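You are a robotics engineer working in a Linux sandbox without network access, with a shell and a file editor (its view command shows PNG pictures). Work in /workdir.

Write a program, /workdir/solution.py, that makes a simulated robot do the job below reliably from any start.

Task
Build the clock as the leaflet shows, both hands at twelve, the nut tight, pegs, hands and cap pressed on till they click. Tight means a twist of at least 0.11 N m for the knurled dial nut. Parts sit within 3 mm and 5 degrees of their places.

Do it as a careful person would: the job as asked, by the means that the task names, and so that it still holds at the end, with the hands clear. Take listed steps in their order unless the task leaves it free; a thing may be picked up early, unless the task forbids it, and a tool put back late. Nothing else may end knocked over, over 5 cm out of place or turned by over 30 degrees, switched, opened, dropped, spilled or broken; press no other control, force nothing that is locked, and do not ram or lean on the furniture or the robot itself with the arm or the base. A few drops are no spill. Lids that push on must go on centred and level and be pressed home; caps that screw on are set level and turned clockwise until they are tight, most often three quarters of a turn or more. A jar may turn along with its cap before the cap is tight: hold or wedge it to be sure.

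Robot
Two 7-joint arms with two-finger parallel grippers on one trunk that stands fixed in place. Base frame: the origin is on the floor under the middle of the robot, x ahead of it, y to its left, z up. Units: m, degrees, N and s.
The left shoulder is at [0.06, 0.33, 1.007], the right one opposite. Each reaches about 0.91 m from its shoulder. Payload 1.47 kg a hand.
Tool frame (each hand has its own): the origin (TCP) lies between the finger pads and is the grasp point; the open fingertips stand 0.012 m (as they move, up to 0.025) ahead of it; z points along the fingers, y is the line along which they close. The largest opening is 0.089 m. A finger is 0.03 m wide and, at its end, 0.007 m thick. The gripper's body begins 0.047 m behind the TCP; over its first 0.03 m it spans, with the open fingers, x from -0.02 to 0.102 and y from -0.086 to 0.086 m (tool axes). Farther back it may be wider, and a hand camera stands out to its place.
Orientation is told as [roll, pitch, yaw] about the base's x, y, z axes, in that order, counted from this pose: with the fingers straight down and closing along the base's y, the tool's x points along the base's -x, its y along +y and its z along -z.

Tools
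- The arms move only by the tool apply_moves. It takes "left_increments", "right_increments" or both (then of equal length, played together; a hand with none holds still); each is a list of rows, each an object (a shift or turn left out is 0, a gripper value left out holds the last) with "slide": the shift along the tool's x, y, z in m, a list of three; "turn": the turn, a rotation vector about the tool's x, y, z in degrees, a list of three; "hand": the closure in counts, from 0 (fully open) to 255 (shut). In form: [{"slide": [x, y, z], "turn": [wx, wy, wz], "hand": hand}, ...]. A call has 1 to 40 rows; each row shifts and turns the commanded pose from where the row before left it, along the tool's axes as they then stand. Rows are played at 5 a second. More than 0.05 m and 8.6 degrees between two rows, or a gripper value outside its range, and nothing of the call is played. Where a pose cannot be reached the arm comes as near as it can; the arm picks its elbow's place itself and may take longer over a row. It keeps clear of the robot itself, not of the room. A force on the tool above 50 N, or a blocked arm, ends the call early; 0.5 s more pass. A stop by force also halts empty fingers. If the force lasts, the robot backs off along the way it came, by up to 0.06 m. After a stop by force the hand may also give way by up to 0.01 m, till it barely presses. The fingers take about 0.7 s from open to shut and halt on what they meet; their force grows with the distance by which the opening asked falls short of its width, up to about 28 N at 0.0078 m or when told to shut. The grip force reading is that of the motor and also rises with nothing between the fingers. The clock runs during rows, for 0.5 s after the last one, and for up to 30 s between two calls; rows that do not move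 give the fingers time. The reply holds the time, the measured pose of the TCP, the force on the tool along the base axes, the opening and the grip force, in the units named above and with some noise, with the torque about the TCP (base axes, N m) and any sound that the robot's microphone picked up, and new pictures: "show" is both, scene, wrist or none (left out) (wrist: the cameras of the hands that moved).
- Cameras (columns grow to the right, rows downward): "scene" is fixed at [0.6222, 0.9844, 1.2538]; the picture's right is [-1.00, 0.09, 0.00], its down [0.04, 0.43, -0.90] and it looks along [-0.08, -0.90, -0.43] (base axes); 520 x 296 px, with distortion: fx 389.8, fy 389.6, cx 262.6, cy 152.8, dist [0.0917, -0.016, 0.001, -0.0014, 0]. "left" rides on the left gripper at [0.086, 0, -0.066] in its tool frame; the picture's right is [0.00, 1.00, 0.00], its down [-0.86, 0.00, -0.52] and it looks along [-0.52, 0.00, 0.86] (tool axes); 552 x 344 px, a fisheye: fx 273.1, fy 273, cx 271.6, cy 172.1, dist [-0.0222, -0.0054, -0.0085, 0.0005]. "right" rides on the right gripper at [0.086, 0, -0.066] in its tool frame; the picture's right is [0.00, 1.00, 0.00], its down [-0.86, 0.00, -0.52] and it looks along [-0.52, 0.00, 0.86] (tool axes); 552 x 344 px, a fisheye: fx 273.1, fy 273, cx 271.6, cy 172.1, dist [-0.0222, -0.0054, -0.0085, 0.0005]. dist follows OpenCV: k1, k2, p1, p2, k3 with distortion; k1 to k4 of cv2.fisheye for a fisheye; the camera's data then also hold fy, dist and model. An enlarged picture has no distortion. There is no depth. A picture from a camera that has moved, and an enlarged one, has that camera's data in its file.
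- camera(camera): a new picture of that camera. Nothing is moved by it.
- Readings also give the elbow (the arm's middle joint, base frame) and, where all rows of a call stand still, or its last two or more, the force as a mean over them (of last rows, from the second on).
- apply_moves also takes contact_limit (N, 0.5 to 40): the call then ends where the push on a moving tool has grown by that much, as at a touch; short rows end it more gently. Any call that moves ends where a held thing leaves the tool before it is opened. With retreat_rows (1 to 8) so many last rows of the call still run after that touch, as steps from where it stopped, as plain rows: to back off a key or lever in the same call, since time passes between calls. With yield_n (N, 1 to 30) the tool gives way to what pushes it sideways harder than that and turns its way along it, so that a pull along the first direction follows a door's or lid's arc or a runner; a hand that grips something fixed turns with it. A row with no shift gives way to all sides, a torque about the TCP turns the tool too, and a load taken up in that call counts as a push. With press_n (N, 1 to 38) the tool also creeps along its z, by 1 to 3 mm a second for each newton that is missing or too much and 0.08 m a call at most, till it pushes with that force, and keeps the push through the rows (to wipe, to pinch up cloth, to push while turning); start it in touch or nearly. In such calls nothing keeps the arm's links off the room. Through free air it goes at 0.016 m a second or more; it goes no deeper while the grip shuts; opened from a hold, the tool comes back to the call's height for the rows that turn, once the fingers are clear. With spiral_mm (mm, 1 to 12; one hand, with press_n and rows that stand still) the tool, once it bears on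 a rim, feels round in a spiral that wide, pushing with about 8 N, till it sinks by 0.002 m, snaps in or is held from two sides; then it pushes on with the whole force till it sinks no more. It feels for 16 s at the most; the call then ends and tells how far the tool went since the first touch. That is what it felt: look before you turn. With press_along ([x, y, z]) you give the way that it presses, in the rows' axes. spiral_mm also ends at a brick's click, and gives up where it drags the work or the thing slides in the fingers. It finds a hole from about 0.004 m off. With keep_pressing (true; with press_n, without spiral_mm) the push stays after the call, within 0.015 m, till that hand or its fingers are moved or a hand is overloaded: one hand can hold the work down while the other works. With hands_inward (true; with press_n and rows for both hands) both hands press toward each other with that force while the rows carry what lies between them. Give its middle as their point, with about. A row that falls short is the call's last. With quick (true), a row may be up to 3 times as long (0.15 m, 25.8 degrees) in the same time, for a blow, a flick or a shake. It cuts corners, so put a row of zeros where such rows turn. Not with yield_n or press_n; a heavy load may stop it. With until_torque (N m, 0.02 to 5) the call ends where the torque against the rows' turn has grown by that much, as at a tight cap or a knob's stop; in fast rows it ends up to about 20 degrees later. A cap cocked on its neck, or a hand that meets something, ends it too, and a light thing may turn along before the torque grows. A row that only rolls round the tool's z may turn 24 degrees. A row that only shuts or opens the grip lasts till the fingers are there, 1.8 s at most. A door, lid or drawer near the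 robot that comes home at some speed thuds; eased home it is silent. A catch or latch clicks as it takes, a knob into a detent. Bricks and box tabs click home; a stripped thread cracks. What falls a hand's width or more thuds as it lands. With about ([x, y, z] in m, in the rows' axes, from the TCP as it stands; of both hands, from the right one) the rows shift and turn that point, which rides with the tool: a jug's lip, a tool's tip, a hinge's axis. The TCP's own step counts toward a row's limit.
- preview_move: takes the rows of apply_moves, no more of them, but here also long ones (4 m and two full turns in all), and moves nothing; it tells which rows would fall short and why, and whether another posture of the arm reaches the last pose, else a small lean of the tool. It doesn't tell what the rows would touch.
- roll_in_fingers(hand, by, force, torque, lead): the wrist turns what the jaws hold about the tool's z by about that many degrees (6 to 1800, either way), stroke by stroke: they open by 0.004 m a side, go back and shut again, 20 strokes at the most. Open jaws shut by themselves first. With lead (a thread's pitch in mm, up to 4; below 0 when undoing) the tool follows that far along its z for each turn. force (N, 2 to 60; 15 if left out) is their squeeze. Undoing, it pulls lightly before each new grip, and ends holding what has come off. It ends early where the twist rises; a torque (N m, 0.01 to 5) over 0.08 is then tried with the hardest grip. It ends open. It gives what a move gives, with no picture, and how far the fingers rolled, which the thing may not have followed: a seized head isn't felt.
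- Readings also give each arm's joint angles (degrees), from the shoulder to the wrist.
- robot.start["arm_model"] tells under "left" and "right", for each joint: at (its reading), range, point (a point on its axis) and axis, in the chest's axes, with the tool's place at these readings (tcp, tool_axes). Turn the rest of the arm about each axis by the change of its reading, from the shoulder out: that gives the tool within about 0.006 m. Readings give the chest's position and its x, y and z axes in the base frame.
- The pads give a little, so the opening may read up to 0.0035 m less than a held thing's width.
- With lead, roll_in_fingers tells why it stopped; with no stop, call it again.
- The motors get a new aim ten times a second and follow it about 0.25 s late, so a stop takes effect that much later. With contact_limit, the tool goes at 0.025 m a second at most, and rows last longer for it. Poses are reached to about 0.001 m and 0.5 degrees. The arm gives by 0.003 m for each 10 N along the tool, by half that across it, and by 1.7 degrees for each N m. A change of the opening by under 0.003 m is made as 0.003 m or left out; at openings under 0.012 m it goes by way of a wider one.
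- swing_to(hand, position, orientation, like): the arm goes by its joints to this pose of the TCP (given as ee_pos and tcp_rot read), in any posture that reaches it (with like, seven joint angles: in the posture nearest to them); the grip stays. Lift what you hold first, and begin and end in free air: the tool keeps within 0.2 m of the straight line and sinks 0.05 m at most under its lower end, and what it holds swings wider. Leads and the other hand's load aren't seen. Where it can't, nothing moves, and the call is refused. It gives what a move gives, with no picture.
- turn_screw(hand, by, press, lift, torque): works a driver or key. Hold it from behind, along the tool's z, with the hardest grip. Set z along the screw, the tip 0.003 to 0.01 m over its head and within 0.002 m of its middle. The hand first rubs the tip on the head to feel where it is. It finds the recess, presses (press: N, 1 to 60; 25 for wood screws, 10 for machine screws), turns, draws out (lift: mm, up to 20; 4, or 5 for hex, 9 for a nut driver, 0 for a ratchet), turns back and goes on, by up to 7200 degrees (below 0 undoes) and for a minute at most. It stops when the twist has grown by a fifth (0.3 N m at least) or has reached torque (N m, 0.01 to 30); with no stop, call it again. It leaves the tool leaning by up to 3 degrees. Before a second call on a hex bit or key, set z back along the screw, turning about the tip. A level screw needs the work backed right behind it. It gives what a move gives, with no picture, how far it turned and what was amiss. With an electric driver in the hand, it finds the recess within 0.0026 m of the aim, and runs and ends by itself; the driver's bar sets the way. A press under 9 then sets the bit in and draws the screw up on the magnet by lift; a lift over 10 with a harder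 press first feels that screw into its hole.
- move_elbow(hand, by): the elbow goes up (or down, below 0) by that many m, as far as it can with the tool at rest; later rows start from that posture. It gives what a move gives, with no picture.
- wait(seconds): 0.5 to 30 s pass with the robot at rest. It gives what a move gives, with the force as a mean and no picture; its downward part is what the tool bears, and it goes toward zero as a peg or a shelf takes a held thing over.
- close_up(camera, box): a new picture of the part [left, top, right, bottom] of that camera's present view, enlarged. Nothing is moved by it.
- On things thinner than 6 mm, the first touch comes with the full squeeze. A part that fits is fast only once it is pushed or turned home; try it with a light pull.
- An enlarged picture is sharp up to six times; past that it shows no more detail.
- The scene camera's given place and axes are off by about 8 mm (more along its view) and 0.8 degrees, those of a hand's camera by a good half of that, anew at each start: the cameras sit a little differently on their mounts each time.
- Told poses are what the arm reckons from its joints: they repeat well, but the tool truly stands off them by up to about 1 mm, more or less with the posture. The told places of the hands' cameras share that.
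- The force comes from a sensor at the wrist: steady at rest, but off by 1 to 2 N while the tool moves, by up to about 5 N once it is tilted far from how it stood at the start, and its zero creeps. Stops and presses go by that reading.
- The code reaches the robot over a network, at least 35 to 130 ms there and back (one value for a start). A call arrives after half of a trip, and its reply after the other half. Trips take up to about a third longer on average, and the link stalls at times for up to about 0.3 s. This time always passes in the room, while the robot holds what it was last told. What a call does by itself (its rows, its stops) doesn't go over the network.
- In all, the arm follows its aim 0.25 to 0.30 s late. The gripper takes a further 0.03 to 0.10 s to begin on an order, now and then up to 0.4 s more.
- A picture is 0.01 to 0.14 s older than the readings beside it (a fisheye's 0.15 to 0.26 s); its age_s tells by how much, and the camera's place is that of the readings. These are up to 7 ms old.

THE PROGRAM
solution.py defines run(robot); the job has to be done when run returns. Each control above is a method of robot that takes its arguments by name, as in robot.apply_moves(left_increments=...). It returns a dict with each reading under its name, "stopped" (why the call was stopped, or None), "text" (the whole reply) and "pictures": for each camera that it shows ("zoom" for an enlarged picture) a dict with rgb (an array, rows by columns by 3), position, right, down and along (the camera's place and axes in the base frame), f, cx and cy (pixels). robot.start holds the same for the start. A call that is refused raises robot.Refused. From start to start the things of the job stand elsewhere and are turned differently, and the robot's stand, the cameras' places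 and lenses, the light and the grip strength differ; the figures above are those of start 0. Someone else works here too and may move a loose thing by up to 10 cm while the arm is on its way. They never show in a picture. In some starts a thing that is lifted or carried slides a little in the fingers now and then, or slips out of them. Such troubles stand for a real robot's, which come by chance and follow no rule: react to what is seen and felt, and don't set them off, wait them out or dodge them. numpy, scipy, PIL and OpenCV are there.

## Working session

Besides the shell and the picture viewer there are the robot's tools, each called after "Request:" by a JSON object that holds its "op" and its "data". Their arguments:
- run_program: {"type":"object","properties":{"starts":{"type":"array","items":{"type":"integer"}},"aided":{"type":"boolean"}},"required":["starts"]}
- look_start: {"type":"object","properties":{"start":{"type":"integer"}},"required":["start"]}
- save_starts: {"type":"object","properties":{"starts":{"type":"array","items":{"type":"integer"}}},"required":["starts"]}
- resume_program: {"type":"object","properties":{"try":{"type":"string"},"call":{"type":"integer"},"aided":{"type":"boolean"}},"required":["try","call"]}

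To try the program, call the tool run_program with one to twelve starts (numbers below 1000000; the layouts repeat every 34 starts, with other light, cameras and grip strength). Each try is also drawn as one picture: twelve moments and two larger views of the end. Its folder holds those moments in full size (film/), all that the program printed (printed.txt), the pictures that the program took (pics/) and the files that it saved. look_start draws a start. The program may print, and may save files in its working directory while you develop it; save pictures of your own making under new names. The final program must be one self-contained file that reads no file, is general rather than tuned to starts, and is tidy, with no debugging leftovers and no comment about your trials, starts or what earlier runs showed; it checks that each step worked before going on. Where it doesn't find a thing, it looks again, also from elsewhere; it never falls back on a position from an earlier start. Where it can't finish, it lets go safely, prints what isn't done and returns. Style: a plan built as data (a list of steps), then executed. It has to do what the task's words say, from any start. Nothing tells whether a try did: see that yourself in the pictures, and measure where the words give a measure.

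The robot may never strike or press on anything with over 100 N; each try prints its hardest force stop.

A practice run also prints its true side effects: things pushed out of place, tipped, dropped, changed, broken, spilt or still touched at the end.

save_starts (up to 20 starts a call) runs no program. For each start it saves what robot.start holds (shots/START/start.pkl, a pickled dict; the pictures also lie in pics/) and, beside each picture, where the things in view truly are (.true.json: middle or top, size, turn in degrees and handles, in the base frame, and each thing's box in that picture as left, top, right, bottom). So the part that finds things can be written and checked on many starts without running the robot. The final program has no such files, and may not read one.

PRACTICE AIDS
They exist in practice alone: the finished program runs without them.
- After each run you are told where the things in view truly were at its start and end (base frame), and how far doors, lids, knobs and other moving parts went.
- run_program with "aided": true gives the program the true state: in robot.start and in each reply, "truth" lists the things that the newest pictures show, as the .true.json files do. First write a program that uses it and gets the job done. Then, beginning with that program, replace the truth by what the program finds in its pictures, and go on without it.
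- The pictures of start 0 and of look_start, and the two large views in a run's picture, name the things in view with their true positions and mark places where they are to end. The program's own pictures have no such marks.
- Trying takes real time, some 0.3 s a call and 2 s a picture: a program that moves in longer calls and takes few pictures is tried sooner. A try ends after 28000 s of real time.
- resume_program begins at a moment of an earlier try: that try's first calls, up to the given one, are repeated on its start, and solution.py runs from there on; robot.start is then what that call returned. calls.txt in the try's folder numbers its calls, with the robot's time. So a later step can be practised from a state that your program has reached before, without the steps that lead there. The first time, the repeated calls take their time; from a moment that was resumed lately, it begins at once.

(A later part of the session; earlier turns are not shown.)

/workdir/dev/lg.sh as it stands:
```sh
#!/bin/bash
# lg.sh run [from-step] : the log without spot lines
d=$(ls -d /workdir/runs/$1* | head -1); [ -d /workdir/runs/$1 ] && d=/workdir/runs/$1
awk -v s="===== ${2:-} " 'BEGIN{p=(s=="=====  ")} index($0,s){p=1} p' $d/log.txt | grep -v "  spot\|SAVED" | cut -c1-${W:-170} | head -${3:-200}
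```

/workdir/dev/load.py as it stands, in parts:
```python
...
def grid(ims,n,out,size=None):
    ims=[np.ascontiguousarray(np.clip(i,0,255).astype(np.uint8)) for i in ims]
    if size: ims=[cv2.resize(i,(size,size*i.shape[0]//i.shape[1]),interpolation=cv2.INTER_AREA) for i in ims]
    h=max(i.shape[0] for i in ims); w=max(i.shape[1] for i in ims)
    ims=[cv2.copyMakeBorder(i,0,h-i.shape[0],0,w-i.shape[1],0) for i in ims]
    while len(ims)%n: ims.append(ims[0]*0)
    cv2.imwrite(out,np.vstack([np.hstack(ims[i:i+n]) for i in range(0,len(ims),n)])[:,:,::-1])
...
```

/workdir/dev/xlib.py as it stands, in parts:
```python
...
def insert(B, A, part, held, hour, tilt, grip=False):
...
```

```bash
cd /workdir && for f in head.py rec.py hook.py main.py ed.py replay.py sh.py cl.py load.py q1.py; do echo "#### $f"; cat dev/$f; done; ls runs | tail -12; df -h . | tail -1
```

```text
#### head.py
import sys, types
__name__ = 'sol'
class _M(types.ModuleType):
    def __getattr__(s, k):
        try: return globals()[k]
        except KeyError: raise AttributeError(k)
sys.modules['sol'] = _M('sol')
#### rec.py


# ---- development harness
import pickle, time, traceback, base64, zlib
np.set_printoptions(precision=4, suppress=True, linewidth=170)
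_LOG = []
def log(*a):
    with open('log.txt', 'a') as f: print('[%d %.0fs]' % (REC.n, REC.t), *a, file=f)
def keep(tag, **kw):
    with open('keep.pkl', 'ab') as f: pickle.dump(dict(tag=tag, n=REC.n, npic=REC.npic, **kw), f)
class Recorder:
    def __init__(s, robot, n=0):
        s._r = robot; s.start = robot.start; s.Refused = robot.Refused; s.n = n; s.npic = 0; s.t = 0; s.truth = {}; s.last = None
        s._put('start', {}, robot.start)
    def _put(s, name, kw, reply):
        r = {k: v for k, v in reply.items() if k != 'pictures'}
        r['pictures'] = {c: {k: v for k, v in p.items() if k != 'rgb'} for c, p in reply.get('pictures', {}).items()}
        s.npic += len(r['pictures']); s.t = reply.get('time', s.t); s.last = reply
        if reply.get('pictures'):
            for t in reply.get('truth', []): s.truth[t['name'], tuple(t['centre'])] = t
        with open('calls.pkl', 'ab') as f: pickle.dump((name, kw, r), f)
    def __getattr__(s, name):
        if name.startswith('__'): raise AttributeError(name)
        def call(**kw):
            try: reply = getattr(s._r, name)(**kw)
            except s.Refused as e:
                log('REFUSED', name, e); raise
            s.n += 1; s._put(name, kw, reply)
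            return reply
        return call
    def __reduce__(s): return (_rec, ())
def _rec(): return REC
def things(name): return [t for t in REC.truth.values() if name in t['name']]
def said(reply):
    return [l for l in reply['text'].split('\n') if l.strip() and not l.startswith(('left_', 'right_', 'time', 'chest', 'left joints', 'right joints'))]
#### hook.py


def save(job, name):
    with open('state_%s.pkl' % name, 'wb') as f: pickle.dump((REC.n + REC.n0, job), f)
    log('SAVED', name, 'call', REC.n + REC.n0)
def restore(robot):
    global REC
    if not STATES or robot.start.get('time', 1) < 0.5:
        REC = Recorder(robot); REC.n0 = 0; return None
    REC = Recorder(robot)
    R = robot.start if 'left_ee_pos' in robot.start else REC.wait(seconds=0.5)
    STATE = min(STATES, key=lambda s: np.linalg.norm(np.r_[R['left_ee_pos'], R['right_ee_pos'], R['time'] / 1000] - s[0]))[1]
    n, job = pickle.loads(zlib.decompress(base64.b64decode(STATE))); REC.n0 = n
    job[0].__dict__.setdefault('misses', [])
    return job
def mm3(v): return (np.round(np.asarray(v) * 1000, 1) + 0.0).tolist()
def note(arm, what, reply=None):
    log(what, 'p', mm3(arm.pose.p), 'F', arm.force.tolist(), 'w %.1f' % (arm.opening * 1000), *([[l.split('; the commanded')[0][:170] for l in said(reply) if not l.startswith('stops so')]] if reply else []))
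def show(view, groups=(), name=None):
    """draws outlines over a view and saves it"""
    im = np.clip(view.rgb, 0, 255).astype(np.uint8).copy()
    for pieces in groups:
        ends, sh, n = outline(view, pieces, 4.0)
        for p in view.pixels(between(pieces, ends, sh)):
            x, y = np.round(p).astype(int)
            if 0 < x < im.shape[1] and 0 <= y < im.shape[0]: im[y, x] = 255; im[y, x - 1] = 0
    cv2.imwrite('d%04d_%s.jpg' % (REC.n + REC.n0, name), im[:, :, ::-1], [cv2.IMWRITE_JPEG_QUALITY, 92])
def posed(part, pose): return [pose(part.mm * p) for p in part.pieces]
def pstr(pose): return mm3(pose.p), np.round(Rotation.from_matrix(pose.R).as_rotvec(degrees=True), 1).tolist()
_TR = []
def trace(*a): _TR.append(':'.join(str(float(x)).rstrip('0').rstrip('.') for x in a))
def traced():
    s = ' '.join(_TR); _TR.clear(); return s
#### main.py
def run(robot):
    job = restore(robot); B, first = job if job else (Bench(REC), 0)
    global TRIES
    TRIES = DEV_TRIES; ok = True
    try:
        for i, (name, kind, *details) in list(enumerate(PLAN))[first:LAST]:
            if i in SKIP: continue
            log('=====', i, name)
            if i > first: save((B, i), str(i))
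            if not carry_out(REC, kind(B, *details)): print('FAILED', i, name); ok = False; break
        if ok and LAST < len(PLAN): save((B, LAST), str(LAST))
        elif ok: finish(REC, B); print('built')
    except Exception:
        log(traceback.format_exc()); print('CRASH', traceback.format_exc()[-300:])
#### ed.py
def sub(path, old, new, count=1):
    path='/workdir/src/'+[f for f in __import__('os').listdir('/workdir/src') if f.startswith(path)][0]
    s=open(path).read()
    assert s.count(old)>=1 and (count!=1 or s.count(old)==1), (path, s.count(old), old[:60])
    open(path,'w').write(s.replace(old,new))
#### replay.py
"""replay recorded replies from a saved state"""
import sys,re; sys.path.insert(0,'/workdir/dev')
from load import *
g=program(); globals().update({k:v for k,v in g.items() if k!='__name__'})
np.set_printoptions(precision=2,suppress=True,linewidth=190)
mm3=lambda v: np.round(np.asarray(v)*1000,1).tolist()
pstr=lambda pose:(mm3(pose.p), np.round(Rotation.from_matrix(pose.R).as_rotvec(degrees=True), 1).tolist())
g.update(trace=lambda *a:None,traced=lambda:"",log=lambda *a:None,show=lambda *a:None,keep=lambda *a,**k:None,mm3=mm3,pstr=pstr)
class End(Exception): pass
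class Fake:
    class Refused(Exception): pass
    def __init__(s,C,i): s.C=C; s.i=i; s.start=C[0][2]
    def __getattr__(s,name):
        if name.startswith('__'): raise AttributeError(name)
        def call(**kw):
            s.i+=1
            if s.i>=len(s.C) or s.C[s.i][0]!=name: raise End(s.i)
            r=dict(s.C[s.i][2]); r['pictures']={c:dict(p,rgb=rgb(p)) for c,p in r['pictures'].items() if c=='zoom'}
            return r
        return call
def bench(run,k):
    d=rundir(run); own=int(re.findall(r'\[(\d+) \d+s\] SAVED %s call'%k,open(d+'/log.txt').read())[-1])
    F=Fake(calls(d),own); sys.modules['sol']._rec=lambda:F
    return pickle.load(open(f'{d}/state_{k}.pkl','rb'))[1][0],F
def topview(pose,part,things,tool=None,opening=0,size=400):
    im=np.zeros((size,size,3),np.uint8); px=lambda P:np.round(size/2-(P-pose.p)[...,[1,0]]*size/0.08).astype(np.int32)
    z0=np.vstack(part.solid(pose))[:,2].min()
    for P in things[np.argsort(things[:,2])]:
        h=(P[2]-z0)*1000; c=cv2.applyColorMap(np.uint8([[np.clip(h*9,0,255)]]),cv2.COLORMAP_JET)[0,0][::-1].tolist()
        cv2.rectangle(im,px(P)-3,px(P)+3,c,-1)
    for s in part.solid(pose): cv2.polylines(im,[cv2.convexHull(px(s))],True,(255,255,255),1)
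    if tool is not None:
        for b in finger_boxes(opening)[[0,3]]: cv2.polylines(im,[cv2.convexHull(px(tool(block(*b.T))))],True,(255,0,255),1)
    return im
#### sh.py
"""sh.py run [first last] [n] [size]: montage of the debug pictures"""
import sys; sys.path.insert(0,'/workdir/dev')
from load import *
d=rundir(sys.argv[1]); a=sys.argv[2:]
lo,hi=(int(a[0]),int(a[1])) if a else (0,10**6)
fs=[f for f in sorted(glob.glob(d+'/d[0-9]*.jpg')) if lo<=int(os.path.basename(f)[1:5])<=hi and (len(a)<5 or any(w in f for w in a[4].split(',')))]
ims=[]
for f in fs[:40]:
    im=cv2.imread(f)[:,:,::-1].copy(); cv2.putText(im,os.path.basename(f)[1:-4],(4,22),0,0.8,(255,255,0),2); ims.append(im)
print(len(fs)); grid(ims,int(a[2]) if len(a)>2 else 4,'/workdir/v/a.png',int(a[3]) if len(a)>3 else 400)
#### cl.py
"""cl.py run first last: calls in brief"""
import sys; sys.path.insert(0,'/workdir/dev')
from load import *
C=calls(sys.argv[1])
for i in range(int(sys.argv[2]),min(int(sys.argv[3])+1,len(C))):
    n,kw,r=C[i]; s=kw.get('hand') or ('left' if 'left_increments' in kw else 'right' if 'right_increments' in kw else None)
    if s is None: print(i,n); continue
    o={k:(np.round(v,3).tolist() if not isinstance(v,(str,bool)) else v) for k,v in kw.items() if 'increments' not in k and k!='hand' and (k!='like' or 'refused' in r)}
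    if n=='swing_to' and 'refused' not in r: o={}
    print(i,n[:5],s[0],len(kw.get(s+'_increments',[])),o or '',*([r['refused']] if 'refused' in r else [r[s+'_ee_pos'],r[s+'_tcp_rot'],'F',r[s+'_force'],'w',r[s+'_opening'],*([np.round(r[s+'_joint angles']).astype(int).tolist()] if len(sys.argv)>4 else []),(r['stopped'] or '')[:50]]))
#### load.py
import pickle,glob,cv2,numpy as np,os
def stream(f):
    out=[]
    if not os.path.exists(f): return out
    with open(f,'rb') as h:
        while True:
            try: out.append(pickle.load(h))
            except EOFError: return out
def rundir(k): return glob.glob(f'/workdir/runs/{k}*')[0] if not os.path.isdir(str(k)) else k
def calls(k):
    d=rundir(k); C=stream(d+'/calls.pkl'); files=sorted(glob.glob(d+'/pics/*.png'),key=lambda f:int(os.path.basename(f).split('_')[0]))
    z=[f for f in files if 'zoom' in f]; i=0
    for name,kw,r in C:
        for c,p in r['pictures'].items():
            if c=='zoom': p['file']=z[i] if i<len(z) else None; i+=1
    return C
def rgb(p): return cv2.imread(p['file'])[:,:,::-1].copy()
def program():
    import sys,types
    g={'__name__':'sol'}
    for f in sorted(glob.glob('/workdir/src/*.py')): exec(compile(open(f).read(),f,'exec'),g)
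    m=types.ModuleType('sol'); m.__dict__.update(g); sys.modules['sol']=m; m._rec=lambda:None
    return g
def kept(k):
    C=calls(k); out=stream(rundir(k)+'/keep.pkl')
    for e in out:
        p=C[e['n']][2].get('pictures',{}).get('zoom') if e['n']<len(C) else None
        e['pic']=p
        e['reading']=[c[2] for c in C[:e['n']+1] if 'time' in c[2]][-1]
    return out
def grid(ims,n,out,size=None):
    ims=[np.ascontiguousarray(np.clip(i,0,255).astype(np.uint8)) for i in ims]
    if size: ims=[cv2.resize(i,(size,size*i.shape[0]//i.shape[1]),interpolation=cv2.INTER_AREA) for i in ims]
    h=max(i.shape[0] for i in ims); w=max(i.shape[1] for i in ims)
    ims=[cv2.copyMakeBorder(i,0,h-i.shape[0],0,w-i.shape[1],0) for i in ims]
    while len(ims)%n: ims.append(ims[0]*0)
    cv2.imwrite(out,np.vstack([np.hstack(ims[i:i+n]) for i in range(0,len(ims),n)])[:,:,::-1])
class Data:
    """views of a survey run"""
    def __init__(s,run,g):
        s.g=g; s.K=kept(run); s.cal=[e for e in s.K if e['tag']=='calib'][0]['out']; s.grey={}
        for side in('left','right'):
            e=[e for e in s.K if e['tag']=='case' and e['side']==side][0]
            s.grey[side]=1; v=s.view(e); ring=s.cal[side][0]
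            px=v.pixels(ring[:3]+g['circle'](0.088,-0.024)); px=px[v.shows(px)].astype(int)
            m=np.median(v.rgb[px[:,1],px[:,0]],axis=0); s.grey[side]=m/m.mean()
        s.ring=s.cal['right'][0]; s.k=s.ring[3]/0.06
    def table(s,side): return s.cal[side][0][2]-0.0236*s.k
    def view(s,e):
        g=s.g; p=dict(e['pic']); p['rgb']=rgb(p); side=e['side']; r=e['reading']
        R=g['Rotation'].from_euler('xyz',r[side+'_tcp_rot'],degrees=True).as_matrix()@g['FINGERS_DOWN']
        return g['View'](p,g['told_pose'](p).nudged(s.cal[side][1]),s.grey[side],[(g['Pose'](r[side+'_ee_pos'],R),r[side+'_opening'])])
    def of(s,tag,name='',side=None): return [e for e in s.K if e['tag']==tag and name in e.get('thing',{}).get('name','') and side in(None,e['side'])]
def draw(g,view,groups,zoom=1,crop=None):
    im=cv2.resize(np.clip(view.rgb,0,255).astype(np.uint8),None,fx=zoom,fy=zoom,interpolation=cv2.INTER_CUBIC); allp=[]
    for pieces in groups:
        ends,sh,n=g['outline'](view,pieces,3.0)
        px=(view.pixels(g['between'](pieces,ends,sh))+0.5)*zoom-0.5; allp.append((view.pixels(np.vstack(pieces))+0.5)*zoom)
        for p in px:
            x,y=np.round(p).astype(int)
            if 0<=x<im.shape[1] and 0<=y<im.shape[0]: im[y,x]=(255,255,255); im[y,max(x-1,0)]=(0,0,0)
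    if crop:
        c=(np.vstack(allp).min(0)+np.vstack(allp).max(0))/2; im=cv2.getRectSubPix(im,(crop,crop),tuple(np.round(c)))
    return im
def survey(d,g):
    D=pickle.load(open(d+'/data.pkl','rb'))
    def view(e):
        p=dict(e['pic']); p['rgb']=cv2.imdecode(p['rgb'],1); v=g['View'](p,e['pose'],e['grey'],e['hands']); v.spot=e['spot']; return v
    D['view']=view; return D
#### q1.py
from replay import *
B,F=bench('040',14); part=Peg(B.mm,'teal')
arm,pose,things=B.find(part)
pickle.dump((pose.p,pose.R,things),open('v/case1.pkl','wb'))
G=loose_grips(part,pose,arm.bearing(pose.p))
R=sorted([(clearance(x.tool(pose),x,things),i) for i,x in enumerate(G) if arm.reaches(x.tool(pose))],reverse=True)
for c,i in R[:6]: print(round(c*1000,1),G[i].width,G[i].opening,pstr(G[i].held),arm.can_take(G[i].tool(pose)))
print(len(G),len(R))
grid([topview(pose,part,things,G[i].tool(pose),G[i].opening) for c,i in R[:2]],2,'v/a.png')
036_start10
036_start11
037_start11
038_start11
039_start11
040_start11
041_start0
041_start1
041_start2
041_start3
041_start4
041_start5
/dev/vda        252G  2.5G   79G   4% /
```

View /workdir/start0/pics/000_scene.png

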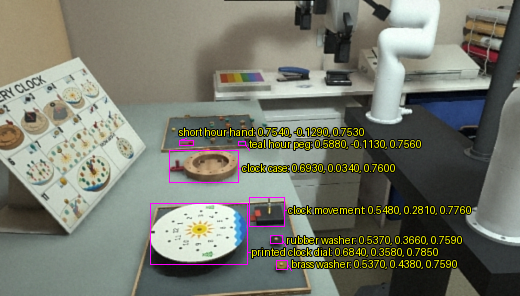

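```bash
cd /workdir && python - <<'E'
import sys; sys.path.insert(0,'dev')
from load import *
fs=[sorted(glob.glob(f'runs/041_start{i}/d*_dial.jpg'))[0] for i in range(6)]
grid([cv2.imread(f)[:,:,::-1] for f in fs],3,'v/a.png',500)
E
ls runs | head -60 | tr '\n' ' '; ls runs/*/data.pkl | wc -l; W=150 dev/lg.sh 041_start4 4 30
```

```text
002_start1 003_start1 004_start1 005_start9 007_start9 008_start0 008_start10 008_start13 008_start2 008_start4 008_start6 008_start7 008_start8 009_start3 010_start3 011_start0 012_start10 012_start11 012_start12 012_start14 012_start3 012_start5 012_start6 012_start8 013_start11 014_start11 015_start11 016_start11 017_start11 018_start11 019_start11 020_start11 021_start11 022_start11 023_start11 024_start11 025_start11 026_start11 027_start11 028_start11 029_start11 030_start11 031_start11 032_start11 033_start2 033_start8 034_start10 034_start2 034_start8 035_start10 036_start0 036_start10 036_start11 037_start11 038_start11 039_start11 040_start11 041_start0 041_start1 041_start2 2
[150 194s] ===== 4 put the dial on
[155 202s] dial ([787.3, 246.7, 788.6], [0.1, -0.2, -179.6]) 36.252800821634665
[155 202s] REFUSED swing_to it found no way there; nothing moved
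[156 203s] REFUSED swing_to it found no way there; nothing moved
[157 205s] REFUSED swing_to it found no way there; nothing moved
[158 206s] REFUSED swing_to it found no way there; nothing moved
[158 206s] REFUSED swing_to it found no way there; nothing moved
[158 206s] REFUSED swing_to it found no way there; nothing moved
[158 206s] REFUSED swing_to it found no way there; nothing moved
[158 206s] TROUBLE the left arm finds no way
[167 219s] sits ([-0.1, 0.0, -4.5], [0.2, -0.3, -0.0])
[172 227s] dial ([787.5, 246.7, 788.8], [0.2, -0.1, -179.6]) 36.505363304730764
[172 227s] REFUSED swing_to it found no way there; nothing moved
[173 229s] REFUSED swing_to it found no way there; nothing moved
[174 230s] REFUSED swing_to it found no way there; nothing moved
[175 231s] REFUSED swing_to it found no way there; nothing moved
[175 231s] REFUSED swing_to it found no way there; nothing moved
[175 231s] REFUSED swing_to it found no way there; nothing moved
[175 231s] REFUSED swing_to it found no way there; nothing moved
[175 231s] TROUBLE the left arm finds no way
```

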